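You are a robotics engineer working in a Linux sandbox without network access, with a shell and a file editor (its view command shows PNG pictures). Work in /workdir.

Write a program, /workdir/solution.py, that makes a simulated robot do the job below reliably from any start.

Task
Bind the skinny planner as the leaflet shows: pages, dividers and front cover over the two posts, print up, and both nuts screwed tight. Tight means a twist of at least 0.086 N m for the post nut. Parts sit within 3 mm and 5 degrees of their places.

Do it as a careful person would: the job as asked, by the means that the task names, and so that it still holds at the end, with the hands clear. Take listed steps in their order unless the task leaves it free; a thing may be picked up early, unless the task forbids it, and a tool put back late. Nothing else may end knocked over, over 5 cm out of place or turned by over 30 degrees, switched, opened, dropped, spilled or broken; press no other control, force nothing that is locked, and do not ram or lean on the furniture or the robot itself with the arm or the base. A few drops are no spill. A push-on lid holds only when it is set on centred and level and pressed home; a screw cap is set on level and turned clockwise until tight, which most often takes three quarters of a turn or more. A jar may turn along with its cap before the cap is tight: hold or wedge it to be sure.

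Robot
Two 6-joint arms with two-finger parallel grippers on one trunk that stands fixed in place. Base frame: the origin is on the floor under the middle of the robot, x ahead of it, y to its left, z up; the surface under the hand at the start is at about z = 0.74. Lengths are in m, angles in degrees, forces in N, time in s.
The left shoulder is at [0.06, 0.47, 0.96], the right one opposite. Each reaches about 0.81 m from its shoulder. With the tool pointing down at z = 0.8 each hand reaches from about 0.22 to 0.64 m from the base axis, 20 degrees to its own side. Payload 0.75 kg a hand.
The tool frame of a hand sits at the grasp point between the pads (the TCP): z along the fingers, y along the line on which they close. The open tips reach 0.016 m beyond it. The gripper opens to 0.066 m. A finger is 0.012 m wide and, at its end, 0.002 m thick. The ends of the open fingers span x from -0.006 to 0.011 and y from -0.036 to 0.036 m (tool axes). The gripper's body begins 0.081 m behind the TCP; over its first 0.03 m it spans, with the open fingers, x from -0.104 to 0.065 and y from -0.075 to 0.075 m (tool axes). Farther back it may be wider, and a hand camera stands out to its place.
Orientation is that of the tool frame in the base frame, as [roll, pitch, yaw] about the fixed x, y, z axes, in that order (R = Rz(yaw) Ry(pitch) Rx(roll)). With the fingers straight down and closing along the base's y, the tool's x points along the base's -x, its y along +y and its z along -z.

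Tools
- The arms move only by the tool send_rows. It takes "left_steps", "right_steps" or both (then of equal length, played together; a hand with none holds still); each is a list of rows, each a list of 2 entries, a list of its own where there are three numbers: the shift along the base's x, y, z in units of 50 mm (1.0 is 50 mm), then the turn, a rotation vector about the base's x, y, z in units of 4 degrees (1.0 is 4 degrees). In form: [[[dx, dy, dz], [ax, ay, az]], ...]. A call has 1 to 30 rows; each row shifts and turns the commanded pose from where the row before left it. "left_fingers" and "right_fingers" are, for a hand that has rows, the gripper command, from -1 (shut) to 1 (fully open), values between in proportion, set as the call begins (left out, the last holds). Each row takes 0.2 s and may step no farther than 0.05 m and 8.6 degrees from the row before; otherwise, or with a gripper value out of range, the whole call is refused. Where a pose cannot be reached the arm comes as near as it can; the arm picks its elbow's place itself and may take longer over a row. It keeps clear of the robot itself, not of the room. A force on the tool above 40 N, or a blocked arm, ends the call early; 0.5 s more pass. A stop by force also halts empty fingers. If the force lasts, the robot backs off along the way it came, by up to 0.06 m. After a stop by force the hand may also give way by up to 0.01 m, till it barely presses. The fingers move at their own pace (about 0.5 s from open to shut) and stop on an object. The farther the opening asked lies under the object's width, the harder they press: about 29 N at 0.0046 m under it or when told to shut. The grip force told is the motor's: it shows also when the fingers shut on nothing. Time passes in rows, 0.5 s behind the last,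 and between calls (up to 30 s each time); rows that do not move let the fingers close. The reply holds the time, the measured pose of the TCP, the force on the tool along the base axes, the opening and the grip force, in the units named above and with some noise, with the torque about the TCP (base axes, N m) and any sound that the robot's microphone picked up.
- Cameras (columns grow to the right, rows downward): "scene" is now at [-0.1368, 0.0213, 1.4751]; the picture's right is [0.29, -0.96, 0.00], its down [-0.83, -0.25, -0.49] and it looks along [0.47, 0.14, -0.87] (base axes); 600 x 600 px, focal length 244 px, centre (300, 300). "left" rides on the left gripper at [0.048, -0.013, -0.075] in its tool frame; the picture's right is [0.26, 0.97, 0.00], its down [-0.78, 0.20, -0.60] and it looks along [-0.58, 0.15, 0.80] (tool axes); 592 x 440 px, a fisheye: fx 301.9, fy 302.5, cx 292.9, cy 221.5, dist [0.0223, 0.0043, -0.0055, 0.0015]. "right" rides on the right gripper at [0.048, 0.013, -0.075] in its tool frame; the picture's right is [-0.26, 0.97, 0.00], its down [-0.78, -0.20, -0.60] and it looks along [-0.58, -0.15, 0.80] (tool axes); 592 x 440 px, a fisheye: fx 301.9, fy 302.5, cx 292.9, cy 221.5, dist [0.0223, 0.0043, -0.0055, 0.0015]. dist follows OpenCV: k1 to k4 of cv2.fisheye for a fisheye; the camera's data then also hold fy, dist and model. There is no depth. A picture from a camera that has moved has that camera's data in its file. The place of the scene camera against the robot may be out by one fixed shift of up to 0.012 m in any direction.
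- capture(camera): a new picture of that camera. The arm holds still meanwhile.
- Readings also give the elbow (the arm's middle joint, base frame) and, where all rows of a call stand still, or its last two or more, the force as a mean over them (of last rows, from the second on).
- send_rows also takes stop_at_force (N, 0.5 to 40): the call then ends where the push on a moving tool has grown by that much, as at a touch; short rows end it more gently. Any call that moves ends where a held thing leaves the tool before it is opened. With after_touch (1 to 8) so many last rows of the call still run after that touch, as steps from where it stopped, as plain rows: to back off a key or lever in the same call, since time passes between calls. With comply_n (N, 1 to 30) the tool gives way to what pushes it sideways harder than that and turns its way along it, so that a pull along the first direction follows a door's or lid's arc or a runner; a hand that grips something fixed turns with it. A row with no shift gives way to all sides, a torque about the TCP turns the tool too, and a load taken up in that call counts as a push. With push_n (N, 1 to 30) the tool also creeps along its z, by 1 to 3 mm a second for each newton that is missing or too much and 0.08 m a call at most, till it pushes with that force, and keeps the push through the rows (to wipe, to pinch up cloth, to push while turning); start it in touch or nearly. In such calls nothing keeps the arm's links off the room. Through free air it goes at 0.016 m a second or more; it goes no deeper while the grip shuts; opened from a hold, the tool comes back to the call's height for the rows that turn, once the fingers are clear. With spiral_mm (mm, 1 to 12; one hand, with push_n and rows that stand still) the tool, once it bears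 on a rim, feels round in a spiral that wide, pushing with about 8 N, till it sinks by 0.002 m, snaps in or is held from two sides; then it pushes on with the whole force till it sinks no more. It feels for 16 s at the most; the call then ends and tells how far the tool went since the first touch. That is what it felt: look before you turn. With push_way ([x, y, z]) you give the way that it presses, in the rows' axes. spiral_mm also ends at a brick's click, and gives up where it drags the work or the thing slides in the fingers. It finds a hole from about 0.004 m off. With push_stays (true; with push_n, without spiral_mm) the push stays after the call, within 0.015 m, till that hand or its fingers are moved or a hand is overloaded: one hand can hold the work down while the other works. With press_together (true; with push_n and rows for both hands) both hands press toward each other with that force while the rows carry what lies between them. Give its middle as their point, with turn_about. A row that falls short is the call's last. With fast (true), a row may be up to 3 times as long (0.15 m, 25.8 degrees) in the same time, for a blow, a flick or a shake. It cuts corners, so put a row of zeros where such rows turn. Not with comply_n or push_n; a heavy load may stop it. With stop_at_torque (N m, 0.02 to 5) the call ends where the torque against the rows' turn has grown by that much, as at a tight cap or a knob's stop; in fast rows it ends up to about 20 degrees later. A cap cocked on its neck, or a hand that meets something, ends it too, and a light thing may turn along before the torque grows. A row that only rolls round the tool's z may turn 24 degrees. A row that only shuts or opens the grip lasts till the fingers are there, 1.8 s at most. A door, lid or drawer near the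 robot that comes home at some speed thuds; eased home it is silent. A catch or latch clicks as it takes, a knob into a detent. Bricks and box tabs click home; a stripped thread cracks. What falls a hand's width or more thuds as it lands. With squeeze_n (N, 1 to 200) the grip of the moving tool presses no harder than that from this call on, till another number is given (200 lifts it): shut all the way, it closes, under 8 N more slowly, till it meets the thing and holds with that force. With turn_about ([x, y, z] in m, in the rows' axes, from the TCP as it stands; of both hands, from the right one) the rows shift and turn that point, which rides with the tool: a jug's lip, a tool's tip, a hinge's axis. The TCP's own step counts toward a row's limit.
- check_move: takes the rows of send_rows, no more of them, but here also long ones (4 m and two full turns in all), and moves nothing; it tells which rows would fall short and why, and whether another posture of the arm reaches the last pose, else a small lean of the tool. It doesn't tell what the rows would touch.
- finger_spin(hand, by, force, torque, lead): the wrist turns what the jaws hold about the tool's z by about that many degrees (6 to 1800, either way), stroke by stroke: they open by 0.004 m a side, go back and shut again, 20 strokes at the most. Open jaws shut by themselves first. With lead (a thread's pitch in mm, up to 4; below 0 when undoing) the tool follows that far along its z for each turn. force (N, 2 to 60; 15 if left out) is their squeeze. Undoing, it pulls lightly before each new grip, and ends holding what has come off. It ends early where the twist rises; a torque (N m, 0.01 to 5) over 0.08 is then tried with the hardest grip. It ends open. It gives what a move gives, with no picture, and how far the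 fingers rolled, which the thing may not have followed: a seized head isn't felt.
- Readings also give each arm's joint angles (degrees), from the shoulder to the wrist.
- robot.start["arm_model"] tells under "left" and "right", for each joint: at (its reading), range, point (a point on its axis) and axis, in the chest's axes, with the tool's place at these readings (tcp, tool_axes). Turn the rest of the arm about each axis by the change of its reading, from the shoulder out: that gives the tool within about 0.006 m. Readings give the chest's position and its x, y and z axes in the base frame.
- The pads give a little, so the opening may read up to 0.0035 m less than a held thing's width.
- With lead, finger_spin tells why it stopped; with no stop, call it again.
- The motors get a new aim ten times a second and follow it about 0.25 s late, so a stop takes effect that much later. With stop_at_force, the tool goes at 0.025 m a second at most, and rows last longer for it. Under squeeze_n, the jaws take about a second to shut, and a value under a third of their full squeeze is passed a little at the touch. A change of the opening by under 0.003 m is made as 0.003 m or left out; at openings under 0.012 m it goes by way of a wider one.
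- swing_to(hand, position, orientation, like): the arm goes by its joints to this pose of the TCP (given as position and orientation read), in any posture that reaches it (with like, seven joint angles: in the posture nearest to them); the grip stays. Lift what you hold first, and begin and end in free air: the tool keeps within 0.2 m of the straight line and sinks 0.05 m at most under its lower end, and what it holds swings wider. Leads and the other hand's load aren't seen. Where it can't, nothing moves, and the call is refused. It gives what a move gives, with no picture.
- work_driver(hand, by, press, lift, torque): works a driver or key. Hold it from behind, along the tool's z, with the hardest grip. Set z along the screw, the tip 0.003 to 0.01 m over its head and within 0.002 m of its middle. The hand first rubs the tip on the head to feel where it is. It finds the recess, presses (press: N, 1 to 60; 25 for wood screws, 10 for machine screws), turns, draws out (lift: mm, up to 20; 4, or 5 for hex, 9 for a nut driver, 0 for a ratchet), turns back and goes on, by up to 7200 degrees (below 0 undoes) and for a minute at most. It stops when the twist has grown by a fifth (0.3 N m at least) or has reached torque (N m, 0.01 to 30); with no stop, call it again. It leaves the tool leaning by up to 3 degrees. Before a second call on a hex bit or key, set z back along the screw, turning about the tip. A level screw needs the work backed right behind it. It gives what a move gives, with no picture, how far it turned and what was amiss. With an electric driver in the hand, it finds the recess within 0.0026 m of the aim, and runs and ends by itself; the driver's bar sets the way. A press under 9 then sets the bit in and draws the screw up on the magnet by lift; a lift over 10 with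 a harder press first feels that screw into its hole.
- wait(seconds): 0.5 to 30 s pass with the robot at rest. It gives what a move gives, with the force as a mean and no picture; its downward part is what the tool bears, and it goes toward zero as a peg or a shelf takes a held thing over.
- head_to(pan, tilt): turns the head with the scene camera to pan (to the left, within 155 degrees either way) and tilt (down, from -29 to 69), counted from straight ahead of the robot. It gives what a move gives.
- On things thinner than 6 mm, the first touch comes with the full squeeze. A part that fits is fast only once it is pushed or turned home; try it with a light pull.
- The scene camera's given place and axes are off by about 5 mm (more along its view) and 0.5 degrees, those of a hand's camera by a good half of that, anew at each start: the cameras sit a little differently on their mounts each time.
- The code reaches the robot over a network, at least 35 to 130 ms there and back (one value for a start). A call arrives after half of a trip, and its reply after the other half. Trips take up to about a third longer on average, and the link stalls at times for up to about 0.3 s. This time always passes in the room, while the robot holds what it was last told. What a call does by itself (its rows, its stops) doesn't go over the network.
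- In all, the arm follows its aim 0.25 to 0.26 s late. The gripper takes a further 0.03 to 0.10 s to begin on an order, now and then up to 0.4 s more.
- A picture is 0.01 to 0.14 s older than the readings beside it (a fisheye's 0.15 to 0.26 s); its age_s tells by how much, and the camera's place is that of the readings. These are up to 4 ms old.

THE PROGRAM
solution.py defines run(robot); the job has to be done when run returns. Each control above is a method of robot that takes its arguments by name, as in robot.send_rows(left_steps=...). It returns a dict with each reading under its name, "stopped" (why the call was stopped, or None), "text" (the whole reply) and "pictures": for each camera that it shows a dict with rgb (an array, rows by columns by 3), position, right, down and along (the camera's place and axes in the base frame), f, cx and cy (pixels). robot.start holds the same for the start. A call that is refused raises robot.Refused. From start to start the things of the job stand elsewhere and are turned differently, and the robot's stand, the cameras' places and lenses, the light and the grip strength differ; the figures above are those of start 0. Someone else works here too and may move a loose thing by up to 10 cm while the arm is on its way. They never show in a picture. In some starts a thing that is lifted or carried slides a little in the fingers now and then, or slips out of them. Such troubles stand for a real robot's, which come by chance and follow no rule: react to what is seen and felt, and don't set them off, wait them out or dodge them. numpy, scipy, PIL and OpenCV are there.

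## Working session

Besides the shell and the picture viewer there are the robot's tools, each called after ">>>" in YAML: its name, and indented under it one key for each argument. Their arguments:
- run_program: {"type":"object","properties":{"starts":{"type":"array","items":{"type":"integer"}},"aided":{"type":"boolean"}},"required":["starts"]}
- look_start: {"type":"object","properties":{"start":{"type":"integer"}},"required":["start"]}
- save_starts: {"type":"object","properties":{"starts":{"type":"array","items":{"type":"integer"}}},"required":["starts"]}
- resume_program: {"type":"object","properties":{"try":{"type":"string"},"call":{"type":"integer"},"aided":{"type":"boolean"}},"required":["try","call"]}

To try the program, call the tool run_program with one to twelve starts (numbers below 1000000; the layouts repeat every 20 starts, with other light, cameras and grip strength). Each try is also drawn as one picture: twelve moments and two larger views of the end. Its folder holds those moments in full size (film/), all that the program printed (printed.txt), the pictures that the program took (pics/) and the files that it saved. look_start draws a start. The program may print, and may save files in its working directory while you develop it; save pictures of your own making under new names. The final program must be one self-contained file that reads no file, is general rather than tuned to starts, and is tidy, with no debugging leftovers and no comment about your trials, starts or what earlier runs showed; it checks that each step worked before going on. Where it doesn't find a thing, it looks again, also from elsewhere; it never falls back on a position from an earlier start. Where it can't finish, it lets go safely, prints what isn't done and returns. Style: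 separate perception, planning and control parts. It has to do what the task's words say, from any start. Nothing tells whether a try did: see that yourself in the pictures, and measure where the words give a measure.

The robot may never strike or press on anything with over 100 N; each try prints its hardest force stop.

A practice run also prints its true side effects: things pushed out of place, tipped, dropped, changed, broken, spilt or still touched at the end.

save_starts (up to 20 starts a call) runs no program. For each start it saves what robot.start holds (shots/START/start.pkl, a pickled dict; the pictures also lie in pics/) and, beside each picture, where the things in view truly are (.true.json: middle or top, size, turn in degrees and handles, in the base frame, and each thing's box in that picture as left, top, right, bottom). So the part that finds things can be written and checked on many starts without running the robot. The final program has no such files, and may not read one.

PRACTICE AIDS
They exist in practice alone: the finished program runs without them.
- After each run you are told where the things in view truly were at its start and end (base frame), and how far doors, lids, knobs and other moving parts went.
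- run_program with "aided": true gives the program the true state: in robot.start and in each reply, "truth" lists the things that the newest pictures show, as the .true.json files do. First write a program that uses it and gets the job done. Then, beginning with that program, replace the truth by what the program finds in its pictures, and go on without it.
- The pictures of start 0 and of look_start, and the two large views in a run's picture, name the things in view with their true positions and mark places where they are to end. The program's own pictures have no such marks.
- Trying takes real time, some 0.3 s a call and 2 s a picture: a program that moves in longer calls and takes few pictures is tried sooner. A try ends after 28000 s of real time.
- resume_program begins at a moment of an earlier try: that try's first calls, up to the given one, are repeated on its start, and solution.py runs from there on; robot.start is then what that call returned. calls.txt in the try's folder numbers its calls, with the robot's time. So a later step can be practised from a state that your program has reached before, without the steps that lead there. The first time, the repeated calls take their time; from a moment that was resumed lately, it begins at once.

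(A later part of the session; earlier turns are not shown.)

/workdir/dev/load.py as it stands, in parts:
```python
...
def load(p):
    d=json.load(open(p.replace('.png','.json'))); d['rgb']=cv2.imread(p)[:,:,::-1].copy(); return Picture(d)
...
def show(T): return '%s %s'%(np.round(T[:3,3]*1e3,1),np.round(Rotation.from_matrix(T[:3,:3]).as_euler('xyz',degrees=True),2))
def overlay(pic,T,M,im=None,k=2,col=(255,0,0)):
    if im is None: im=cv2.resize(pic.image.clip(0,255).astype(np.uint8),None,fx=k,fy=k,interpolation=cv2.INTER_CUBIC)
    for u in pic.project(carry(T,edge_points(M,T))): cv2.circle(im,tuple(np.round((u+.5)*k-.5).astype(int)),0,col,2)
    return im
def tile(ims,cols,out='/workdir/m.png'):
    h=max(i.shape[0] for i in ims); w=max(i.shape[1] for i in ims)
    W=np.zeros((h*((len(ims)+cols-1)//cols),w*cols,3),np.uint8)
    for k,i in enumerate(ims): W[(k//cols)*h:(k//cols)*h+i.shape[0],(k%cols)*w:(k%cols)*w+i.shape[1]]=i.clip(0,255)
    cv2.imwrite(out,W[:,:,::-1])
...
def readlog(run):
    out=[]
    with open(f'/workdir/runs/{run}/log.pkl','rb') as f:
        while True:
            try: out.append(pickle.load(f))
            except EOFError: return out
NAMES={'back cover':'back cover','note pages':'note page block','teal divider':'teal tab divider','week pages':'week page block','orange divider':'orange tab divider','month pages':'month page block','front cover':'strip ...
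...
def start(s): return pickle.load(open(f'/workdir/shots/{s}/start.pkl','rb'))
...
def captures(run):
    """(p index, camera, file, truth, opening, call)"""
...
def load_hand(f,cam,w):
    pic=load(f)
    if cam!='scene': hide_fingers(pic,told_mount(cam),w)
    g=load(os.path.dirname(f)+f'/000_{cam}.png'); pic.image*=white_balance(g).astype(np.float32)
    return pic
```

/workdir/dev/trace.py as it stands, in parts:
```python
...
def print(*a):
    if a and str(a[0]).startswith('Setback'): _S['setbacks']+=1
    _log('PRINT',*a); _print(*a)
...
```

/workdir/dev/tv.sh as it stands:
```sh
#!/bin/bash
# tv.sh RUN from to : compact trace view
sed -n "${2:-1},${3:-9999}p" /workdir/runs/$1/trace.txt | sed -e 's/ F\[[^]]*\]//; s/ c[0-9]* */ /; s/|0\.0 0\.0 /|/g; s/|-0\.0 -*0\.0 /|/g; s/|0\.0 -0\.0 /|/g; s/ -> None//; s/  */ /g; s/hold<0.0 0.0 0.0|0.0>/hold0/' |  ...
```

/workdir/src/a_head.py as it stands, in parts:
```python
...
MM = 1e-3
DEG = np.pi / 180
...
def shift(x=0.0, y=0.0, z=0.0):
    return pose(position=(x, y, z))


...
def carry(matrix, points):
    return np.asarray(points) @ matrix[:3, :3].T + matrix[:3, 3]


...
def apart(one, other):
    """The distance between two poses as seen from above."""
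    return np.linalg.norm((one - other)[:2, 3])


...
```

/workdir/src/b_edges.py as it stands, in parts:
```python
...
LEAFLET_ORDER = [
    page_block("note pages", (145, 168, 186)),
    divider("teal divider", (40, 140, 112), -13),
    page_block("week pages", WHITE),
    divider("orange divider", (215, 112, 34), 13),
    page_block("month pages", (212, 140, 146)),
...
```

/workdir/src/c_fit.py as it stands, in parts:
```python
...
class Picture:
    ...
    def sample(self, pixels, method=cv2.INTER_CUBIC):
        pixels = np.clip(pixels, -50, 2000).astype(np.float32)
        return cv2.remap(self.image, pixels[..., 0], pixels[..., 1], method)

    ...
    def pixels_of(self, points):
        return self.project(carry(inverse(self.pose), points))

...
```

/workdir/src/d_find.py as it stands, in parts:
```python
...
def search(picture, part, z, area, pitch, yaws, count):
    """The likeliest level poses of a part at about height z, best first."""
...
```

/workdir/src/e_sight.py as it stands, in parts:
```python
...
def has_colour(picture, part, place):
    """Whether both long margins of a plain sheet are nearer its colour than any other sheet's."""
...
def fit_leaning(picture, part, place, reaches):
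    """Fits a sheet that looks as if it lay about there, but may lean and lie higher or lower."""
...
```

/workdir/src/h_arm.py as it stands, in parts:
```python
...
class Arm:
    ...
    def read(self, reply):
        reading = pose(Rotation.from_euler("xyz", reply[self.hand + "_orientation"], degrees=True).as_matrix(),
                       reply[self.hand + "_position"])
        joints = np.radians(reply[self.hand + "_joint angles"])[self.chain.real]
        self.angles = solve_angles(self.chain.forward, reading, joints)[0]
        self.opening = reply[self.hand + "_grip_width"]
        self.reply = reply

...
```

```bash
cd /workdir && grep -n "fit_nut" runs/017_start110/trace.txt | head; dev/tv.sh 017_start110 1 9999 190 | awk '$1>615 && $1<800' | head -120
```

```text
258: 617.1 c352  p99  > fit_nut 0
312: 832.0 c439  p106 ! fit_nut Setback the nut doesn't sit tight on its post
313: 832.0 c439  p106 > fit_nut 0
325: 854.8 c450  p108 ! fit_nut Setback the turning of the nut was cut short (stopped in row 14 (left hand): the held thing left the tool; the commanded pose is now the measured one)
326: 859.6 c453  p108 > fit_nut 0
340: 892.9 c467  p111 ! fit_nut Setback the fingers didn't close on the nut on its post
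341: 897.4 c470  p111 > fit_nut 0
355: 928.9 c487  p115 ! fit_nut Setback the fingers didn't close on the nut on its post
356: 933.5 c490  p115 > fit_nut 0
370: 968.7 c506  p117 ! fit_nut Setback the fingers didn't close on the nut on its post
 617.1 p98 = lower_and_let_go <373.1 153.5 767.0|-100.1> 0.0025 toolT<375.3 149.0 821.0|-0.1 9.4 -101.0> w65.9 
 617.1 p99 = sight_sheet front cover <373.1 153.5 767.0|-100.1> -> fit 0.93 <374.1 153.8 766.9|-0.1 0.0 -100.5> 
 617.1 p99 = measure front cover <373.1 153.5 767.0|-100.1> -> <374.1 153.8 766.9|-0.1 0.0 -100.5> 
 617.1 p99 = sight_posts <374.1 153.8 774.9|-100.5> -> fit 0.84 <374.3 154.1 774.9|-100.6> 
 617.1 p99 = note_if_bound front cover <374.1 153.8 766.9|-0.1 0.0 -100.5> -> True 
 617.1 p99 > fit_nut 0
 617.1 p99 = choose_leg nut <313.3 416.6 756.0|0.0> <398.8 185.8 785.0|95.1> -> leg 0.2 left hold0 <313.3 416.6 756.0|0.0>-><398.8 185.8 785.0|95.1> last 
 622.1 p101 = sight_nuts <313.3 416.6 756.0|0.0> 0.11 -> [<314.3 416.7 753.8|0.0>] 
 622.1 p101 = measure nut <313.3 416.6 756.0|0.0> -> <313.5 416.5 756.0|0.0> 
 629.6 p101 = settle left 
 632.7 p101 = pick nut leg 0.2 left hold0 <313.5 416.5 756.0|0.0>-><398.8 185.8 785.0|95.1> last toolT<317.2 414.9 815.2|0.1 0.1 0.3> w14.0 gripT<0.1 0.0 7.2|0.0> 
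 632.7 p101 > set_nut 0
 637.5 p102 = sight_held nut <395.1 202.0 802.1|0.8 -0.6 95.3> -> fit 0.97 <394.6 203.5 800.4|0.8 -0.6 95.3> 
 637.5 p102 = look_with_load -> . toolT<395.2 202.1 809.3|0.8 -0.6 95.3> w14.0 gripT<-1.3 -0.4 8.9|0.0> 
 637.5 p102 = sight_sheet front cover <374.1 153.8 767.0|-100.5> -> fit 0.91 <374.1 153.9 767.0|0.4 -0.1 -100.5> 
 637.5 p102 = measure front cover <374.1 153.8 767.0|-100.5> -> <374.1 153.9 767.0|-100.5> 
 637.5 p102 = sight_posts <374.1 153.9 775.0|-100.5> -> fit 1.00 <373.9 154.3 775.0|-100.5> 
 652.1 p102 = settle left 
 654.2 p102 = set_on left T<399.1 185.1 793.8|95.1> err [-1.5 0.7 -2.4 0.3 0.4 0.3] 
 654.2 p102 = set_nut -> T<397.6 185.8 789.8|95.1> 
 654.2 p102 > screw_down T<397.6 185.8 789.8|95.1>
 655.8 p102 = take_hold_of_nut 10 -> 5.55 toolT<397.6 186.2 788.9|0.0 -0.2 94.9> w13.7 
 660.5 p102 = turn_nut 4.712 0.3927 0.09 -> [4.705, False] Tz 0.16 
 666.9 p102 = take_hold_of_nut 13.27 -> 12.62 toolT<398.4 186.6 789.1|0.0 -0.1 94.7> w13.7 
 671.9 p102 = turn_nut 4.712 0.3927 0.09 -> [4.697, False] Tz 0.18 
 678.1 p102 = take_hold_of_nut 12.3 -> 10.18 toolT<398.0 187.3 787.1|-0.1 -0.1 94.7> w13.7 
 683.1 p102 = turn_nut 4.712 0.3927 0.09 -> [4.71, False] Tz 0.07 
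 689.4 p102 = take_hold_of_nut 12.79 -> 11.56 toolT<398.2 185.3 788.0|-0.2 0.1 94.5> w13.7 
 694.9 p102 = turn_nut 4.712 0.3927 0.09 -> [4.702, False] Tz 0.13 
 701.3 p102 = take_hold_of_nut 12.45 -> 10.53 toolT<398.5 186.0 787.0|-0.2 -0.0 94.8> w13.7 
 706.7 p102 = turn_nut 4.712 0.3927 0.09 -> [4.701, False] Tz 0.19 
 713.2 p102 = take_hold_of_nut 12.74 -> 13.14 toolT<397.7 185.6 785.4|0.0 -0.2 94.9> w13.7 
 718.7 p102 = turn_nut 4.712 0.3927 0.09 -> [4.705, False] Tz 0.24 
 725.0 p102 = take_hold_of_nut 11.45 -> 6.01 toolT<396.9 186.1 785.3|0.2 -0.3 94.6> w13.7 
 730.0 p102 = turn_nut 4.712 0.3927 0.09 -> [4.708, False] Tz 0.13 
 736.5 p102 = take_hold_of_nut 14.45 -> 6.41 toolT<396.8 187.0 785.4|0.1 -0.2 94.6> w13.7 
 747.6 p102 = turn_nut 2.094 0.08727 0.06 -> [2.072, False] Tz 0.22 
 752.7 p102 = take_hold_of_nut 17.2 -> 10.53 toolT<395.4 185.6 784.7|0.2 -0.2 94.4> w13.7 
 763.8 p102 = turn_nut 2.094 0.08727 0.06 -> [2.077, False] Tz 0.09 
 768.9 p102 = take_hold_of_nut 17.48 -> 13.51 toolT<396.0 185.2 784.7|0.3 -0.1 94.3> w13.7 
 772.6 p102 = turn_nut 2.094 0.08727 0.06 -> [0.4931, True] Tz -0.12 
 776.9 p102 = take_hold_of_nut 19.98 -> 14.51 toolT<396.0 187.7 783.1|0.2 -0.6 95.4> w13.7 
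 780.4 p102 = turn_nut 0.4189 0.06981 0.09 -> [0.4169, False] Tz 0.14 
 784.9 p102 = take_hold_of_nut 16.27 -> 11.45 toolT<395.8 188.9 783.3|0.2 -0.7 95.7> w14.0 
 796.4 p102 = turn_nut 2.094 0.08727 0.06 -> [1.993, True] Tz -0.16 
```

```bash
cd /workdir && cat dev/x8.py; ls -la old; cat runs/017_start110/printed.txt | head -30
```

```text
KJ=np.array([200,200,200,40,40,40.])
def push(arm,F): return -F*arm.chain.forward(arm.angles)[1][2]/KJ
def brief(arm,ref,tag,truth=True):
    r=arm.reply; s='%-9s t=%.0f'%(tag,r['time'])+' %s F %s Tz %.2f w %.4f j6 %.1f %s'%(np.round(difference(arm.tool,ref)*U,1)[:5],r.get('left_mean force',r['left_wrist_force']),r['left_wrist_torque'][2],arm.opening,arm.angles[5]/DEG,(r['stopped'] or '')[:18])
    if truth: s+=str([(t['centre'],t['yaw'],t['tilt']) for t in arm.robot.capture(camera='left').get('truth',[]) if ('nut' in t['name'] and t['centre'][1]>.1) or 'back' in t['name']])
    print(s)
def run(robot):
    L=Arm(robot,'left'); st=robot.start; e=np.eye(6)[5]
    lm=calibrate(L,BACK_COVER,truth_place(st,BACK_COVER))
    t=[t for t in st['truth'] if 'nut' in t['name'] and t['centre'][1]>.2][0]
    off=lm.place[:3,3]-truth_place(st,BACK_COVER)[:3,3]
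    guess=flat_pose(t['centre'][0]+off[0],t['centre'][1]+off[1],.756,0)
    travel(L,flat_pose(*guess[:3,3],0)@shift(0,0,.04)@DOWN,z=.80,rest=3)
    guess=levelled(nut_sight(L.look(),guess))
    place=flat_pose(*guess[:2,3],.756,0); grip=shift(0,0,TIP_DEPTH-.007)@DOWN
    L.grip(.035); L.move(place@shift(0,0,.012)@grip,pace=.008)
    precise(L,place@grip,1.2*MM); grip=inverse(place)@L.tool
    L.grip(0,200); grip[1,3]=0
    L.move(at_z(L.tool,.81),pace=.01)
    yaw=100*DEG
    at=lm.place@shift(*POSTS[0]); at=flat_pose(*at[:2,3],.785,yaw)
    travel(L,at@shift(.0,0,.03)@grip,z=.81,rest=3); pic=L.look()
    f=sight(L,pic,BACK_COVER,lm.place,False); L.model.learn(lm,L.angles,f)
    grip=held_nut(L,grip)
    at=lm.place@shift(*POSTS[0]); at=flat_pose(*at[:2,3],.785,yaw)
    set_on(L,at,grip,np.array([[0,0,-.010]]),5*MM,tol=.5*MM); ref=at@grip; brief(L,ref,'set')
    top=pose(at[:3,:3],L.tool[:3,3]-[0,0,0])@DOWN; top[2,3]=.781+TIP_DEPTH-.0065
    total=0; F=10; stops=0
    for k in range(16):
        q=L.model.reach(shift(0,0,-min(total/360*.7,4.2)*MM)@top); base=q+L.bias
        if k: L.send([L.aim]*1+[base+(L.aim-base)[5]*e*(1-s/12) for s in range(0,13)],left_fingers=-.25); L.bias+=.3*(q-L.angles)*[1,1,1,1,1,0]; brief(L,ref,'back',False)
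        L.send([base]*2+[base+push(L,F)]*3,left_fingers=-1.); brief(L,ref,'press %.0f'%F,False)
        F=np.clip(F+.6*(11-L.reply['left_mean force'][2]),5,18)
        slow=total>5.2*360; by=min(270,5.25*360-total) if not slow else 120; n=int(by/(5 if slow else 22.5)+.99); a=L.angles[5]; aim=L.aim.copy()
        tq=[.06,.09,.09,.12,.15,.15][min(stops,5)] if slow else .09
        ok=L.send([aim-e*by*DEG*s/n for s in range(1,n+1)]+[aim-e*by*DEG]*2,stop_at_torque=tq)
        total+=(a-L.angles[5])/DEG; brief(L,ref,'turn %.0f %.0f tq%.2f'%(total,(a-L.angles[5])/DEG,tq))
        if slow and (not ok or total>6.2*360): stops+=1
        if stops>4: break
        L.send([base+e*(L.angles[5]-q[5])])
    L.grip(.026); brief(L,ref,'open')
total 12
drwxr-xr-x 3 agent agent 4096 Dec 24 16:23 .
drwxr-xr-x 9 agent agent 4096 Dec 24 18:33 ..
drwxr-xr-x 2 agent agent 4096 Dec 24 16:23 src_v0
Setback: the planner isn't where it was.
Setback: the nut doesn't sit tight on its post.
Setback: the turning of the nut was cut short (stopped in row 14 (left hand): the held thing left the tool; the commanded pose is now the measured one).
Setback: the fingers didn't close on the nut on its post.
Setback: the fingers didn't close on the nut on its post.
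Setback: the fingers didn't close on the nut on its post.
Setback: the fingers didn't close on the nut on its post.
Setback: row 1 steps farther than a row can; nothing moved.
Setback: row 1 steps farther than a row can; nothing moved.
Setback: row 1 steps farther than a row can; nothing moved.
Setback: row 1 steps farther than a row can; nothing moved.
Setback: row 1 steps farther than a row can; nothing moved.
Setback: the nut can't be found or reached.
Setback: the nut can't be found or reached.
Setback: row 1 steps farther than a row can; nothing moved.
Setback: the nut can't be found or reached.
Giving up: too many setbacks in one step.
Not done: nut 2 not tight.
```

```bash
cd /workdir && grep -l finger_spin runs/*/solution.py dev/*.py; grep -h -A3 "finger_spin" runs/01[1-5]*/calls.txt | head -40; for r in 011_start8 012_start8; do echo == $r; cut -c1-260 runs/$r/printed.txt | tail -25; done
```

```text
runs/008_start8/solution.py
runs/009_start8/solution.py
dev/x2.py
dev/x3.py
== 011_start8
       [('back cover', [0.347, 0.261, 0.757], -74.0, 0), ('post nut', [0.307, 0.269, 0.776], -75.0, 0)]
turn       t=71.1 err [  -2.2     3.01   -4.49   -3.61    3.41 -178.96] F [0.0, 1.9, 8.2] w 0.0141 12.6  []
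      torque [0.13, 0.03, 0.1] j6 -54.9 lag -0.45
       [('back cover', [0.347, 0.261, 0.757], -74.0, 0), ('post nut', [0.307, 0.269, 0.776], -164.0, 0)]
turn       t=73.2 err [-1.48  1.82 -5.87  2.72 -1.15 91.07] F [4.4, -2.8, 4.1] w 0.0141 13.2  []
      torque [-0.05, 0.11, 0.2] j6 -142.8 lag -2.53
       [('back cover', [0.347, 0.261, 0.757], -74.0, 0), ('post nut', [0.307, 0.269, 0.776], 106.0, 0)]
open       t=74.8 err [-2.69  1.83 -6.39  2.82 -0.93 90.37] F [1.1, -0.9, 1.6] w 0.0262 0.1  []
      torque [0.03, -0.06, 0.07] j6 -143.7 lag -1.65
       [('back cover', [0.347, 0.261, 0.757], -74.0, 0), ('post nut', [0.307, 0.269, 0.776], 105.0, 0)]
regrip     t=80.5 err [ -4.73   3.72 -10.76   1.49   1.4    0.29] F [5.6, -3.5, 0.2] w 0.0141 12.4  []
      torque [0.03, 0.09, 0.05] j6 124.6 lag 0.08
       [('back cover', [0.345, 0.261, 0.757], -75.0, 0), ('post nut', [0.305, 0.27, 0.776], 105.0, 0)]
turn       t=82.6 err [ -9.83   4.13  -9.92  -1.53   3.66 -89.86] F [-5.3, 2.2, -0.5] w 0.0141 13.4  []
      torque [-0.01, -0.11, 0.09] j6 32.5 lag 2.15
       [('back cover', [0.332, 0.249, 0.758], -97.0, 1), ('post nut', [0.299, 0.271, 0.777], 15.0, 1)]
turn       t=84.8 err [  -7.31    5.92   -8.73   -4.98    4.42 -179.18] F [-6.5, 4.7, 0.8] w 0.0141 12.6  []
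      torque [-0.03, -0.14, 0.06] j6 -55.1 lag -0.25
       [('back cover', [0.279, 0.24, 0.761], 174.0, 5), ('post nut', [0.303, 0.274, 0.778], -75.0, 5)]
turn       t=86.9 err [-3.97  1.67 -8.88  3.19 -1.18 90.14] F [5.0, -4.0, -1.9] w 0.0141 13.0  []
      torque [0.11, 0.04, 0.09] j6 -143.2 lag -2.07
       [('back cover', [0.272, 0.292, 0.763], 83.0, 6), ('post nut', [0.307, 0.268, 0.778], -165.0, 6)]
open       t=88.8 err [-4.18  1.49 -8.89  3.2  -1.02 90.25] F [0.8, -1.9, -1.3] w 0.026 0.0  []
      torque [0.1, 0.05, 0.04] j6 -143.4 lag -1.95
       [('back cover', [0.272, 0.293, 0.757], 84.0, 0), ('post nut', [0.305, 0.271, 0.776], -165.0, 0)]
== 012_start8
      torque [-0.01, -0.06, 0.15] j6 -135.7 lag -0.72
       [('back cover', [0.342, 0.251, 0.757], -89.0, 0), ('post nut', [0.306, 0.269, 0.772], -154.0, 0)]
eased      t=139.3 err [-3.99  1.99 -5.41  0.94  0.09 90.89] F [4.8, -3.6, -0.8] w 0.0139 17.2  []
open       t=141.1 err [-3.79  1.8  -5.41  0.94  0.09 90.89] F [0.2, 1.1, 0.3] w 0.026 0.1  []
back       t=144.5 err [-3.94  0.3  -5.03  0.07  0.61  0.07] F [5.9, -4.7, -4.6] w 0.026 0.0  []
regrip     t=146.1 err [-4.75  0.54 -4.85  0.04  0.8   0.57] F [3.8, -2.9, 0.7] w 0.0139 18.5  []
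turn 8     t=150.6 err [-4.11  1.91 -5.92  0.99  0.19 91.48] F [-3.2, 1.9, 4.7] w 0.0121 19.5  []
      torque [-0.15, -0.16, 0.16] j6 -135.1 lag -1.39
       [('back cover', [0.277, 0.302, 0.757], 62.0, 0), ('post nut', [0.3, 0.269, 0.772], -21.0, 0)]
eased      t=151.8 err [-3.89  2.8  -5.71  1.02  0.02 90.98] F [2.0, -1.7, 0.4] w 0.0121 19.2  []
open       t=153.2 err [-2.81  1.98 -4.9   0.62  0.05 90.99] F [6.6, -4.7, -4.4] w 0.026 0.0  []
back       t=156.6 err [-3.52  1.53 -4.52  0.27  0.63  0.18] F [3.4, -3.6, -2.6] w 0.026 0.1  []
regrip     t=158.2 err [-4.04  1.16 -4.45  0.14  0.81  0.68] F [1.3, -0.3, -0.4] w 0.0141 17.8  []
again 0    t=162.0 err [ -5.01   2.48  -6.16   0.44   1.23 -18.43] F [-4.1, 1.5, 5.9] w 0.0139 17.5  []
      torque [-0.12, -0.21, 0.21] j6 114.6 lag -1.11
       [('back cover', [0.282, 0.303, 0.757], 61.0, 0), ('post nut', [0.305, 0.269, 0.772], -22.0, 0)]
again 1    t=168.6 err [ -4.85   2.    -7.08  -0.01   1.33 -38.75] F [-0.6, -0.9, 5.3] w 0.0141 18.2  []
      torque [0.11, 0.07, 0.08] j6 93.9 lag -0.41
       [('back cover', [0.286, 0.305, 0.757], 54.0, 0), ('post nut', [0.304, 0.268, 0.772], -29.0, 0)]
again 2    t=174.3 err [ -4.75   1.28  -7.27  -0.23   1.28 -58.54] F [0.6, -1.7, 2.4] w 0.0141 17.2  []
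      torque [0.02, -0.05, 0.14] j6 74.3 lag -0.74
       [('back cover', [0.286, 0.304, 0.757], 52.0, 0), ('post nut', [0.303, 0.267, 0.772], -31.0, 0)]
open       t=176.8 err [ -3.71   0.76  -4.54  -0.18   0.83 -59.12] F [5.7, -5.7, -5.9] w 0.026 0.1  []
      torque [0.13, 0.07, 0.07] j6 73.9 lag -0.35
       [('back cover', [0.286, 0.304, 0.757], 52.0, 0), ('post nut', [0.303, 0.267, 0.772], -31.0, 0)]
```

```bash
cd /workdir && cat > /tmp/a.py <<'E'
exec(open('/workdir/dev/load.py').read())
for run in ('011_start8','012_start8','013_start8'):
    try: L=readlog(run)
    except Exception as e: print(run,e); continue
    for n,k,r in L:
        if n=='finger_spin': print(run,k,'\n',r['text'] if isinstance(r,dict) else r)
st=start(0); print(st['arm_model']['left']['range'])
E
python /tmp/a.py | cut -c1-400 | grep -v "^right\|^chest\|^head" | head -60
```

```text
013_start8 [Errno 2] No such file or directory: '/workdir/runs/013_start8/log.pkl'
[[-175.0, 175.0], [-104.0, 70.0], [0.0, 0.0], [2.0, 178.0], [-175.0, 175.0], [-105.0, 126.0], [-175.0, 175.0]]
```

```bash
cd /workdir && grep -n -B3 -A3 finger_spin dev/x2.py dev/x3.py | cut -c1-260; cut -c1-300 runs/009_start8/printed.txt | tail -40; grep -n spin runs/00[89]_start8/calls.txt
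```

```text
dev/x2.py-24-    set_on(L,at,grip,np.array([[0,0,-.010]]),5*MM,tol=.35*MM); L.look()
dev/x2.py-25-    pickle.dump((L.model,L.aim,L.told_mount,P,grip,at),open('state.pkl','wb')) if False else None
dev/x2.py-26-    for k in range(5):
dev/x2.py:27:        r=robot.finger_spin(hand='left',by=360,force=15,torque=.1,lead=1.0); L.read(r); L.aim=L.angles.copy(); print(r['text']); report(L,at@grip,'spun'); L.look()
dev/x2.py-28-        print([t for t in r.get('truth',[]) if 'nut' in t['name'] or 'back' in t['name']])
dev/x2.py-29-    L.grip(.04); L.move(at_z(L.tool,.81),pace=.008,rest=3); L.look()
--
dev/x3.py-25-    set_on(L,at,grip,np.array([[0,0,-.010]]),5*MM,tol=.35*MM); L.look()
dev/x3.py-26-    pickle.dump((L.model.errors,L.model.mount,L.aim,P,grip,at),open('state.pkl','wb'))
dev/x3.py-27-    for k in range(4):
dev/x3.py:28:        r=robot.finger_spin(hand='left',by=360,force=15,torque=.1,lead=1.0); L.read(r); L.aim=L.angles.copy(); print(r['text']); report(L,at@grip,'spun'); r=robot.capture(camera='left')
dev/x3.py-29-        print([t for t in r.get('truth',[]) if 'nut' in t['name'] or 'back' in t['name']])
dev/x3.py-30-    L.grip(.04); L.move(at_z(L.tool,.81),pace=.008,rest=3); L.look()
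dev/x3.py-31-import json
spun       t=350.2 err [ -1.3   -2.7  -10.06   2.71  -2.23 174.67] F [2.2, -1.4, 1.6] w 0.0233 0.0 the twist at the wrist rose to the torque asked for ['fingers rolled: 24.0', 'strokes: 2', 'stopped: the twist at the wrist rose to the torque asked for']
[{'name': 'back cover', 'centre': [0.344, 0.26, 0.757], 'size': [0.056, 0.117, 0.035], 'yaw': -75.0, 'tilt': 0, 'foot_top_z': [0.74, 0.775]}, {'name': 'post nut', 'centre': [0.291, 0.26, 0.771], 'size': [0.015, 0.015, 0.01], 'yaw': 125.0, 'tilt': 90, 'foot_top_z': [0.761, 0.782]}, {'name': 'post nut
time: 399.6
left_position: [0.2932, 0.2577, 0.7683]
left_orientation: [179.1, 3.3, -34.6]
left_wrist_force: [-1.9, 0.9, 1.8]
left_mean force: [-2.65, 1.63, 2.26]
left_wrist_torque: [0.01, -0.14, 0.04]
left_grip_width: 0.0
left_gripper_force: 23.6
left_joint angles: [41.5, 20.9, 0.0, 126.1, 2.2, 36.1, -175.0]
left_elbow: [0.1819, 0.362, 1.2191]
right_position: [0.2976, -0.3522, 0.9593]
right_orientation: [178.6, 0.6, 179.9]
right_wrist_force: [0.0, -0.5, -0.5]
right_mean force: [-0.14, -0.04, 0.06]
right_wrist_torque: [-0.03, 0.0, -0.03]
right_grip_width: 0.066
right_gripper_force: 0.0
right_joint angles: [25.6, -14.8, 0.0, 125.6, 1.1, 68.2, 25.2]
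right_elbow: [0.0431, -0.4781, 1.265]
chest position: [0.0001, -0.0002, 0.9601]
chest axes: [[1.0, 0.0, 0.0], [0.0, 1.0, 0.0], [0.0, 0.0, 1.0]]
head pan, tilt: [16.3, 60.1]
fingers rolled: 0.0
strokes: 0
stopped: the grip shut on nothing
spun       t=399.6 err [ -3.66  -5.88 -23.52   3.24  -2.12 129.75] F [-1.9, 0.9, 1.8] w 0.0 23.6 the grip shut on nothing ['fingers rolled: 0.0', 'strokes: 0', 'stopped: the grip shut on nothing']
[{'name': 'back cover', 'centre': [0.365, 0.247, 0.757], 'size': [0.056, 0.117, 0.035], 'yaw': -69.0, 'tilt': 0, 'foot_top_z': [0.74, 0.775]}, {'name': 'post nut', 'centre': [0.315, 0.234, 0.772], 'size': [0.015, 0.015, 0.01], 'yaw': 114.0, 'tilt': 90, 'foot_top_z': [0.763, 0.78]}, {'name': 'post nu
Traceback (most recent call last):
  File "solution.py", line 834, in run
    L.grip(.04); L.move(at_z(L.tool,.81),pace=.008,rest=3); L.look()
                 ~~~~~~^^^^^^^^^^^^^^^^^^^^^^^^^^^^^^^^^^^
  File "solution.py", line 655, in move
    raise Setback(f"the {self.hand} arm can't reach {np.round(goal[:3, 3], 3)}")
<run_path>.Setback: the left arm can't reach [0.3  0.26 0.81]
runs/009_start8/calls.txt:175:175 288.3 s finger_spin
runs/009_start8/calls.txt:177:177 334.5 s finger_spin
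runs/009_start8/calls.txt:179:179 350.2 s finger_spin
runs/009_start8/calls.txt:181:181 399.6 s finger_spin
```

```bash
cd /workdir && grep "^spun\|^\[{" runs/009_start8/printed.txt | cut -c1-330
```

```text
spun       t=288.3 err [ -2.43   1.49  -4.02   0.19   1.65 -55.  ] F [-0.5, 0.8, 2.2] w 0.0097 19.8 the grip shut on nothing ['fingers rolled: 16.0', 'strokes: 1', 'stopped: the grip shut on nothing']
[{'name': 'back cover', 'centre': [0.348, 0.258, 0.757], 'size': [0.056, 0.117, 0.035], 'yaw': -72.0, 'tilt': 0, 'foot_top_z': [0.74, 0.775]}, {'name': 'post nut', 'centre': [0.297, 0.263, 0.771], 'size': [0.015, 0.015, 0.01], 'yaw': 142.0, 'tilt': 90, 'foot_top_z': [0.762, 0.78]}, {'name': 'post nut', 'centre': [0.246, -0.003, 
spun       t=334.5 err [  -1.56   -2.24   -9.87   -1.72    2.52 -136.78] F [-0.5, 0.5, 2.5] w 0.066 0.1 the twist at the wrist rose to the torque asked for ['fingers rolled: 13.0', 'strokes: 2', 'stopped: the twist at the wrist rose to the torque asked for']
[{'name': 'back cover', 'centre': [0.348, 0.257, 0.757], 'size': [0.056, 0.117, 0.035], 'yaw': -73.0, 'tilt': 0, 'foot_top_z': [0.74, 0.775]}, {'name': 'post nut', 'centre': [0.302, 0.256, 0.771], 'size': [0.015, 0.015, 0.01], 'yaw': 130.0, 'tilt': 90, 'foot_top_z': [0.761, 0.782]}, {'name': 'post nut', 'centre': [0.246, -0.003,
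spun       t=350.2 err [ -1.3   -2.7  -10.06   2.71  -2.23 174.67] F [2.2, -1.4, 1.6] w 0.0233 0.0 the twist at the wrist rose to the torque asked for ['fingers rolled: 24.0', 'strokes: 2', 'stopped: the twist at the wrist rose to the torque asked for']
[{'name': 'back cover', 'centre': [0.344, 0.26, 0.757], 'size': [0.056, 0.117, 0.035], 'yaw': -75.0, 'tilt': 0, 'foot_top_z': [0.74, 0.775]}, {'name': 'post nut', 'centre': [0.291, 0.26, 0.771], 'size': [0.015, 0.015, 0.01], 'yaw': 125.0, 'tilt': 90, 'foot_top_z': [0.761, 0.782]}, {'name': 'post nut', 'centre': [0.246, -0.003, 0
spun       t=399.6 err [ -3.66  -5.88 -23.52   3.24  -2.12 129.75] F [-1.9, 0.9, 1.8] w 0.0 23.6 the grip shut on nothing ['fingers rolled: 0.0', 'strokes: 0', 'stopped: the grip shut on nothing']
[{'name': 'back cover', 'centre': [0.365, 0.247, 0.757], 'size': [0.056, 0.117, 0.035], 'yaw': -69.0, 'tilt': 0, 'foot_top_z': [0.74, 0.775]}, {'name': 'post nut', 'centre': [0.315, 0.234, 0.772], 'size': [0.015, 0.015, 0.01], 'yaw': 114.0, 'tilt': 90, 'foot_top_z': [0.763, 0.78]}, {'name': 'post nut', 'centre': [0.246, -0.003, 
```

```bash
cd /workdir && python dev/mont.py 017_start103 3 0.8 75 76 79 80 82 86 && dev/tv.sh 017_start103 1 9999 190 | grep -n "p7[2-6] " | head -30
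```

```text
136: 269.6 p72 = sight_sheet teal divider <393.1 197.9 751.0|-30.7> -> fit 0.95 <392.1 197.6 751.6|-1.1 0.1 -30.8> 
137: 269.6 p72 = measure teal divider <393.1 197.9 751.0|-30.7> -> <392.2 197.9 751.2|-30.8> 
138: 269.6 p72 = find -> <392.2 197.9 751.0|-30.8> 
139: 269.6 p72 = choose_leg week pages <387.9 408.6 763.0|-0.7> <392.2 197.9 780.0|-30.8> -> leg 0.0 left hold0 <387.9 408.6 763.0|-0.7>-><392.2 197.9 780.0|-30.8> last 
140: 273.0 p74 = sight_sheet week pages <387.9 408.6 763.0|-0.7> -> fit 1.00 <390.3 411.1 763.1|0.1 0.1 -0.3> 
141: 273.0 p74 = measure week pages <387.9 408.6 763.0|-0.7> -> <390.3 411.1 763.1|-0.3> 
142: 273.0 p74 = note_if_bound week pages <390.3 411.1 763.1|-0.3> -> False 
143: 281.3 p74 = pick week pages leg 0.0 left hold0 <390.3 411.1 763.1|-0.3>-><392.2 197.9 780.0|-30.8> last toolT<385.9 413.5 815.2|-0.1 0.6 1.0> w55.4 gripT<-1.9 0.0 5.8|0.0> 
144: 281.3 p74 > thread_sheet 
145: 284.4 p74 NOTE send_rows stopped in row 10 (left hand): the held thing left the tool; the commanded pose is now the measured one
146: 284.4 p74 ! thread_sheet Setback the left arm fell short (stopped in row 10 (left hand): the held thing left the tool; the commanded pose is now the measured one)
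147: 284.4 p74 ! bind_sheet Setback the left arm fell short (stopped in row 10 (left hand): the held thing left the tool; the commanded pose is now the measured one)
148: 287.2 p74 > bind_sheet week pages
149: 287.2 p74 = choose_leg week pages <365.2 156.8 756.0|-30.6> <392.2 197.9 780.0|-30.8> -> leg 2.8 left hold0 <365.2 156.8 756.0|-30.6>-><392.2 197.9 780.0|-30.8> last (4s cpu)
150: 293.2 p76 = sight_sheet week pages <365.2 156.8 756.0|-30.6> 
151: 293.2 p76 = measure week pages <365.2 156.8 756.0|-30.6> 
```

View /workdir/m.png

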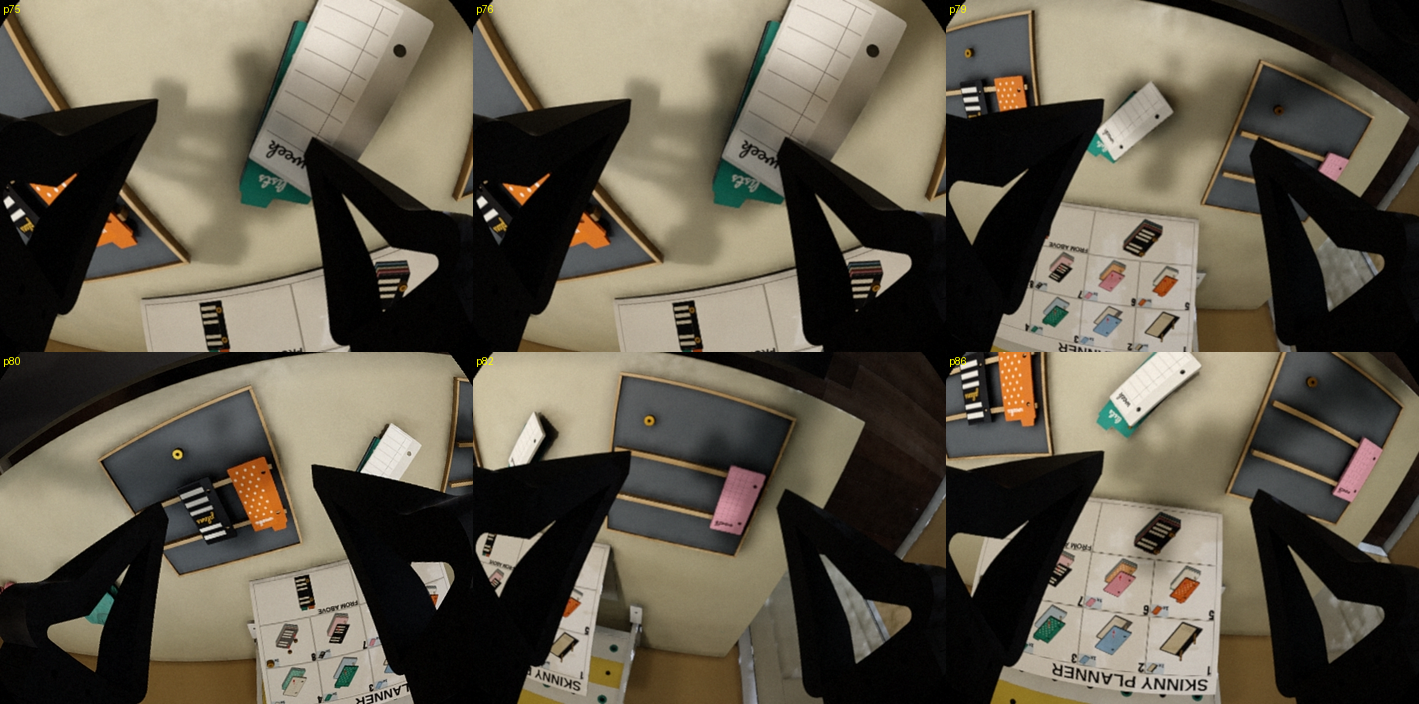

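```bash
cd /workdir && cat > /tmp/a.py <<'E'
exec(open('/workdir/dev/load.py').read())
C=captures('017_start103'); part=LEAFLET_ORDER[2]
ims=[]
for p in (79,86,76):
    _,cam,f,T,w,c=C[p-1]; pic=load_hand(f,cam,w)
    print([(t['centre'],t['yaw']+90,t['tilt'],t['foot_top_z']) for t in T if t['name']==NAMES[part.name]], show(pic.pose))
    area=(.2,.6,0,.4)
    pl=search(pic,part,.763,area,3*MM,np.arange(0,180,10)*DEG,6)
    for q in pl: print('  ',show(q),has_colour(pic,part,q))
    q=min(pl,key=lambda q:apart(q,shift(.363,.208)))
    fit=fit_leaning(pic,part,q,(5,3,2,2)); print('  fit',fit.support,show(fit.place))
    ims.append(overlay(pic,fit.in_camera,part.edges))
    for y in (-22,22):
        px=pic.pixels_of(carry(fit.place,[[(x,y*MM,0) for x in np.linspace(-50,50,21)*MM]])); print(np.median(pic.sample(px)[0],0))
tile([i[:600,300:1100] for i in ims],2)
E
python /tmp/a.py
```

```text
[([0.363, 0.208, 0.767], -36.0, 31, [0.751, 0.784])] [ 213.3  232.3 1090.6] [145.64  -0.69 105.25]
   [440. 312. 763.] [0. 0. 0.] True
   [410. 312. 763.] [0. 0. 0.] True
   [353. 204. 763.] [  0.   0. 150.] True
   [572. 342. 763.] [ 0.  0. 20.] True
   [308. 111. 763.] [  0.   0. 110.] True
   [284.  78. 763.] [ 0.  0. 10.] True
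  fit 0.8909090909090909 [352.8 200.  760.9] [ 27.23  -2.56 -36.07]
[179.99 164.08 144.72]
[175.46 160.61 140.01]
[([0.363, 0.208, 0.767], -36.0, 31, [0.751, 0.784])] [ 329.5  230.5 1092.1] [142.74   0.22 104.78]
   [584. 345. 763.] [ 0.  0. 20.] True
   [416.  93. 763.] [ 0.  0. 10.] True
   [332. 207. 763.] [  0.   0. 150.] True
   [329. 312. 763.] [0. 0. 0.] True
   [389.  87. 763.] [ 0.  0. 10.] True
   [350. 285. 763.] [  0.   0. 140.] True
  fit 0.7608695652173914 [343.  202.8 747.7] [-22.26   7.57 145.68]
[240.89 224.07 200.78]
[248.88 231.74 208.88]
[([0.363, 0.208, 0.767], -36.0, 31, [0.751, 0.784])] [313.1 168.2 885.6] [144.75   1.08  75.25]
   [308. 120. 763.] [ 0.  0. 70.] True
   [503.  54. 763.] [  0.   0. 100.] True
   [488. 135. 763.] [  0.   0. 100.] True
   [377. 288. 763.] [  0.   0. 130.] True
   [497.  84. 763.] [  0.   0. 100.] True
   [329. 234. 763.] [  0.   0. 140.] True
  fit 0.75 [325.  227.8 770.2] [-28.74  -0.43 145.45]
[114.37  96.94  75.21]
[160.18 145.19 124.78]
```

```bash
cd /workdir && cp -r src old/src_v1 && grep -h "sight_posts" runs/017_*/trace.txt | sed 's/.*-> fit //' | cut -c1-4 | tr '\n' ' '; echo; grep -h "set_on" runs/017_*/trace.txt | sed 's/.*err//' | head -40; for r in 100 117; do dev/tv.sh 017_start$r 1 9999 170 | grep -B4 "left the tool" | head -12; done
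```

```text
1.00 1.00 0.64 0.92 0.72 0.96 1.00 0.84 0.88 0.96 1.00 0.90 0.96 0.78 0.96 0.88 0.86 1.00 0.84 1.00 0.72 0.88 
 [-1.9  0.3 -3.6  0.2  0.4  0.2] 
 [-0.3  0.  -2.1  0.   0.3  0.3] 
 [-2.9  1.4 -5.8  0.5  0.7  0. ] 
 [-3.   1.3 -4.3  0.5  0.7 -0. ] 
 [-3.2  1.4 -4.9  0.8  0.8  0.2] 
 [-1.7  1.3 -4.6  0.3  0.5  0.1] 
 [-2.5  1.6 -4.6  0.4  0.4 -0.2] 
 [-3.3  2.1 -5.4  0.5  0.7  0.1] 
 [-1.4  0.6 -0.5  0.2  0.1  0.2] 
 [-1.2  1.7 -5.9  0.4  0.5  0.1] 
 [-1.4  1.9 -4.5  0.5  0.6  0. ] 
 [-1.5  0.7 -2.4  0.3  0.4  0.3] 
1116.7 c596  p135     ! set_on Refused row 1 steps farther than a row can; nothing moved
1170.4 c630  p140     ! set_on Refused row 1 steps farther than a row can; nothing moved
```

```bash
cd /workdir && dev/tv.sh 017_start100 1 9999 175 | grep -n "!" | head -5; dev/tv.sh 017_start100 1 9999 175 | awk '$1>290 && $1<345' | head -50; dev/tv.sh 017_start117 1 9999 175 | grep "!" | head -5
```

```text
86: 125.7 p46 ! thread_sheet Setback the planner isn't where it was
87: 125.7 p46 ! bind_sheet Setback the planner isn't where it was
120: 206.9 p60 ! thread_sheet Setback the planner isn't where it was
121: 206.9 p60 ! bind_sheet Setback the planner isn't where it was
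136: 274.4 p77 ! find Setback the back cover can't be found
 296.9 p83 = spot_sheets back cover 0.743 [0.14, 0.54, 0.3, 0.7] 0.55 -> [] 
 302.2 p84 = spot_sheets back cover 0.743 [0.14, 0.54, -0.45, -0.05] 0.55 -> [] 
 308.9 p86 = spot_sheets back cover 0.743 [0.14, 0.54, 0.5, 0.9] 0.55 -> [] 
 314.3 p88 = spot_sheets back cover 0.743 [0.26, 0.66, 0.05, 0.45] 0.55 -> [] 
 318.3 p90 = spot_sheets back cover 0.743 [0.26, 0.66, 0.3, 0.7] 0.55 -> [] 
 324.2 p91 = spot_sheets back cover 0.743 [0.26, 0.66, -0.45, -0.05] 0.55 -> [] 
 331.2 p92 = spot_sheets back cover 0.743 [0.26, 0.66, 0.5, 0.9] 0.55 -> [] 
 331.2 p92 ! find Setback the back cover can't be found
 331.2 p92 ! bind_sheet Setback the back cover can't be found
 331.2 p92 > bind_sheet note pages
 331.2 p92 > find back cover
 335.3 p93 = spot_sheets back cover 0.743 [0.12, 0.62, -0.45, 0.85] 0.55 -> [] 
 339.5 p95 = spot_sheets back cover 0.743 [0.14, 0.54, 0.05, 0.45] 0.55 -> [] 
 85.6 p28 ! find Setback the note pages can't be found
 85.6 p28 ! calibrate Setback the note pages can't be found
 138.2 p44 ! find Setback the note pages can't be found
 138.2 p44 ! calibrate Setback the note pages can't be found
 190.7 p58 ! find Setback the note pages can't be found
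```

```bash
cd /workdir && dev/tv.sh 017_start100 76 124 200; python dev/mont.py 017_start100 3 0.75 44 46 58 60 61 63
```

```text
 112.9 p42 = measure back cover <348.0 253.4 743.0|70.0> -> <347.5 254.0 743.8|-2.4 0.4 70.3> 
 112.9 p42 = sight_posts <347.5 254.0 775.8|70.3> -> fit 1.00 <347.6 253.8 775.8|70.4> 
 120.6 p42 = settle left 
 122.6 p42 = set_on left T<347.0 252.4 785.6|-0.2 0.2 69.8> err [-1.9 0.3 -3.6 0.2 0.4 0.2] 
 122.6 p44 = sight_held note pages <345.3 254.2 776.9|0.4 -0.1 70.6> -> fit 0.96 <345.3 253.9 777.6|0.9 -3.8 70.5> 
 122.6 p44 = look_with_load -> . toolT<344.8 252.8 781.6|0.3 0.1 70.0> w55.2 gripT<-0.9 0.2 4.1|-0.7 3.9 -0.6> 
 125.7 p46 = sight_held note pages <397.4 237.0 806.6|0.7 0.1 70.2> -> fit 0.92 <397.4 237.0 806.6|0.9 -0.1 70.2> 
 125.7 p46 = look_with_load -> . toolT<396.9 236.2 810.6|0.0 4.0 69.6> w55.2 gripT<-0.9 0.2 4.1|-0.9 4.0 -0.6> 
 125.7 p46 = sight_sheet back cover <347.5 254.0 743.8|70.3> 
 125.7 p46 = measure back cover <347.5 254.0 743.8|70.3> 
 125.7 p46 ! thread_sheet Setback the planner isn't where it was
 125.7 p46 ! bind_sheet Setback the planner isn't where it was
 132.3 p46 > put_down <332.2 601.1 768.0|-1.7>
 139.1 p46 = lower_and_let_go <332.2 601.1 768.0|-1.7> 0.001 toolT<334.4 603.8 818.1|-0.7 4.1 -1.9> w66.0 
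 139.1 p46 > bind_sheet note pages
 139.1 p46 > find back cover
 142.2 p47 = spot_sheets back cover 0.743 [0.12, 0.62, -0.45, 0.85] 0.55 -> [<329.4 262.8 743.0|68.2>] 
 146.4 p49 = spot_sheets back cover 0.743 [0.1294, 0.5294, 0.06283, 0.4628] 0.55 -> [<344.1 255.1 743.0|68.2>] 
 150.1 p51 = sight_sheet back cover <344.1 255.1 743.0|68.2> -> fit 1.00 <345.2 255.4 742.4|-0.1 0.1 68.1> 
 150.1 p51 = measure back cover <344.1 255.1 743.0|68.2> -> <345.4 255.3 742.7|68.1> 
 150.1 p51 = find -> <345.4 255.3 743.0|68.1> 
 150.1 p51 = choose_leg note pages <332.2 601.1 768.0|-1.7> <345.4 255.3 780.0|68.1> -> leg 3.0 left hold0 <332.2 601.1 768.0|-1.7>-><345.4 255.3 780.0|68.1> last (6s cpu)
 159.7 p53 = sight_sheet note pages <332.2 601.1 768.0|-1.7> -> fit 0.99 <332.6 603.3 768.5|0.1 0.1 -1.6> 
 159.7 p53 = measure note pages <332.2 601.1 768.0|-1.7> -> <332.6 603.3 768.5|0.1 0.1 -1.6> 
 159.7 p53 = note_if_bound note pages <332.6 603.3 768.5|0.1 0.1 -1.6> -> False 
 167.1 p53 = pick note pages leg 3.0 left hold0 <332.6 603.3 768.5|0.1 0.1 -1.6>-><345.4 255.3 780.0|68.1> last toolT<332.5 603.1 814.1|0.1 0.2 -0.5> w55.5 gripT<1.5 0.0 11.5|0.0> 
 167.1 p53 > thread_sheet 
 172.1 p54 = sight_held note pages <393.8 232.9 792.2|0.8 0.1 68.4> -> fit 1.00 <394.3 233.6 792.8|1.1 0.1 68.1> 
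 172.1 p54 = look_with_load -> . toolT<394.5 234.3 803.7|0.8 0.1 68.4> w55.5 gripT<0.7 0.2 10.9|-0.3 -0.0 0.2> 
 172.1 p54 = sight_sheet back cover <345.4 255.3 743.0|68.1> -> fit 0.63 <344.5 254.5 744.3|-2.4 0.5 68.5> 
 172.1 p54 = measure back cover <345.4 255.3 743.0|68.1> -> <344.5 254.5 744.3|-2.4 0.5 68.5> 
 172.1 p54 = sight_posts <344.5 254.5 776.3|68.5> -> fit 1.00 <344.6 254.3 776.3|68.6> 
 192.5 p54 = settle left 
 194.4 p54 = set_on left T<344.6 255.0 792.2|-0.3 -0.0 68.8> err [-0.3 0. -2.1 0. 0.3 0.3] 
 194.4 p56 = sight_held note pages <343.8 254.7 778.4|0.2 0.0 68.8> -> fit 0.98 <344.1 254.6 781.5|6.1 -0.1 68.9> 
 194.4 p56 = look_with_load -> . toolT<343.9 255.4 789.4|-0.1 -0.0 69.0> w55.5 gripT<0.8 1.3 7.7|-6.2 0.1 0.2> 
 197.3 p58 = sight_held note pages <396.1 234.6 804.6|0.1 -0.4 67.7> -> fit 0.96 <396.0 234.6 805.4|2.0 -0.2 67.6> 
 197.3 p58 = look_with_load -> . toolT<395.2 235.8 812.4|-6.1 -0.3 67.9> w55.1 gripT<0.8 1.5 6.9|-8.1 -0.1 0.2> 
 197.3 p58 = sight_sheet back cover <344.5 254.5 744.3|68.5> -> fit 0.59 <344.5 255.3 743.2|0.2 -1.4 -110.4> 
 197.3 p58 = measure back cover <344.5 254.5 744.3|68.5> -> <344.4 255.2 743.0|-111.2> 
 206.9 p60 = sight_held note pages <290.6 275.5 814.9|0.1 -0.1 -110.6> -> fit 0.97 <290.6 275.6 814.8|0.1 -0.3 -110.6> 
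 206.9 p60 = look_with_load -> . toolT<291.7 274.3 821.8|-8.0 -0.2 -110.4> w55.1 gripT<0.9 1.5 6.9|-8.1 0.0 0.2> 
 206.9 p60 = sight_sheet back cover <344.4 255.2 743.0|-111.2> 
 206.9 p60 = measure back cover <344.4 255.2 743.0|-111.2> 
 206.9 p60 ! thread_sheet Setback the planner isn't where it was
 206.9 p60 ! bind_sheet Setback the planner isn't where it was
 213.5 p60 > put_down <332.6 603.3 768.0|-1.6>
 219.9 p60 = lower_and_let_go <332.6 603.3 768.0|-1.6> 0.001 toolT<336.5 609.1 821.4|-7.3 -0.6 -1.6> w66.0 
 219.9 p60 > bind_sheet note pages
```

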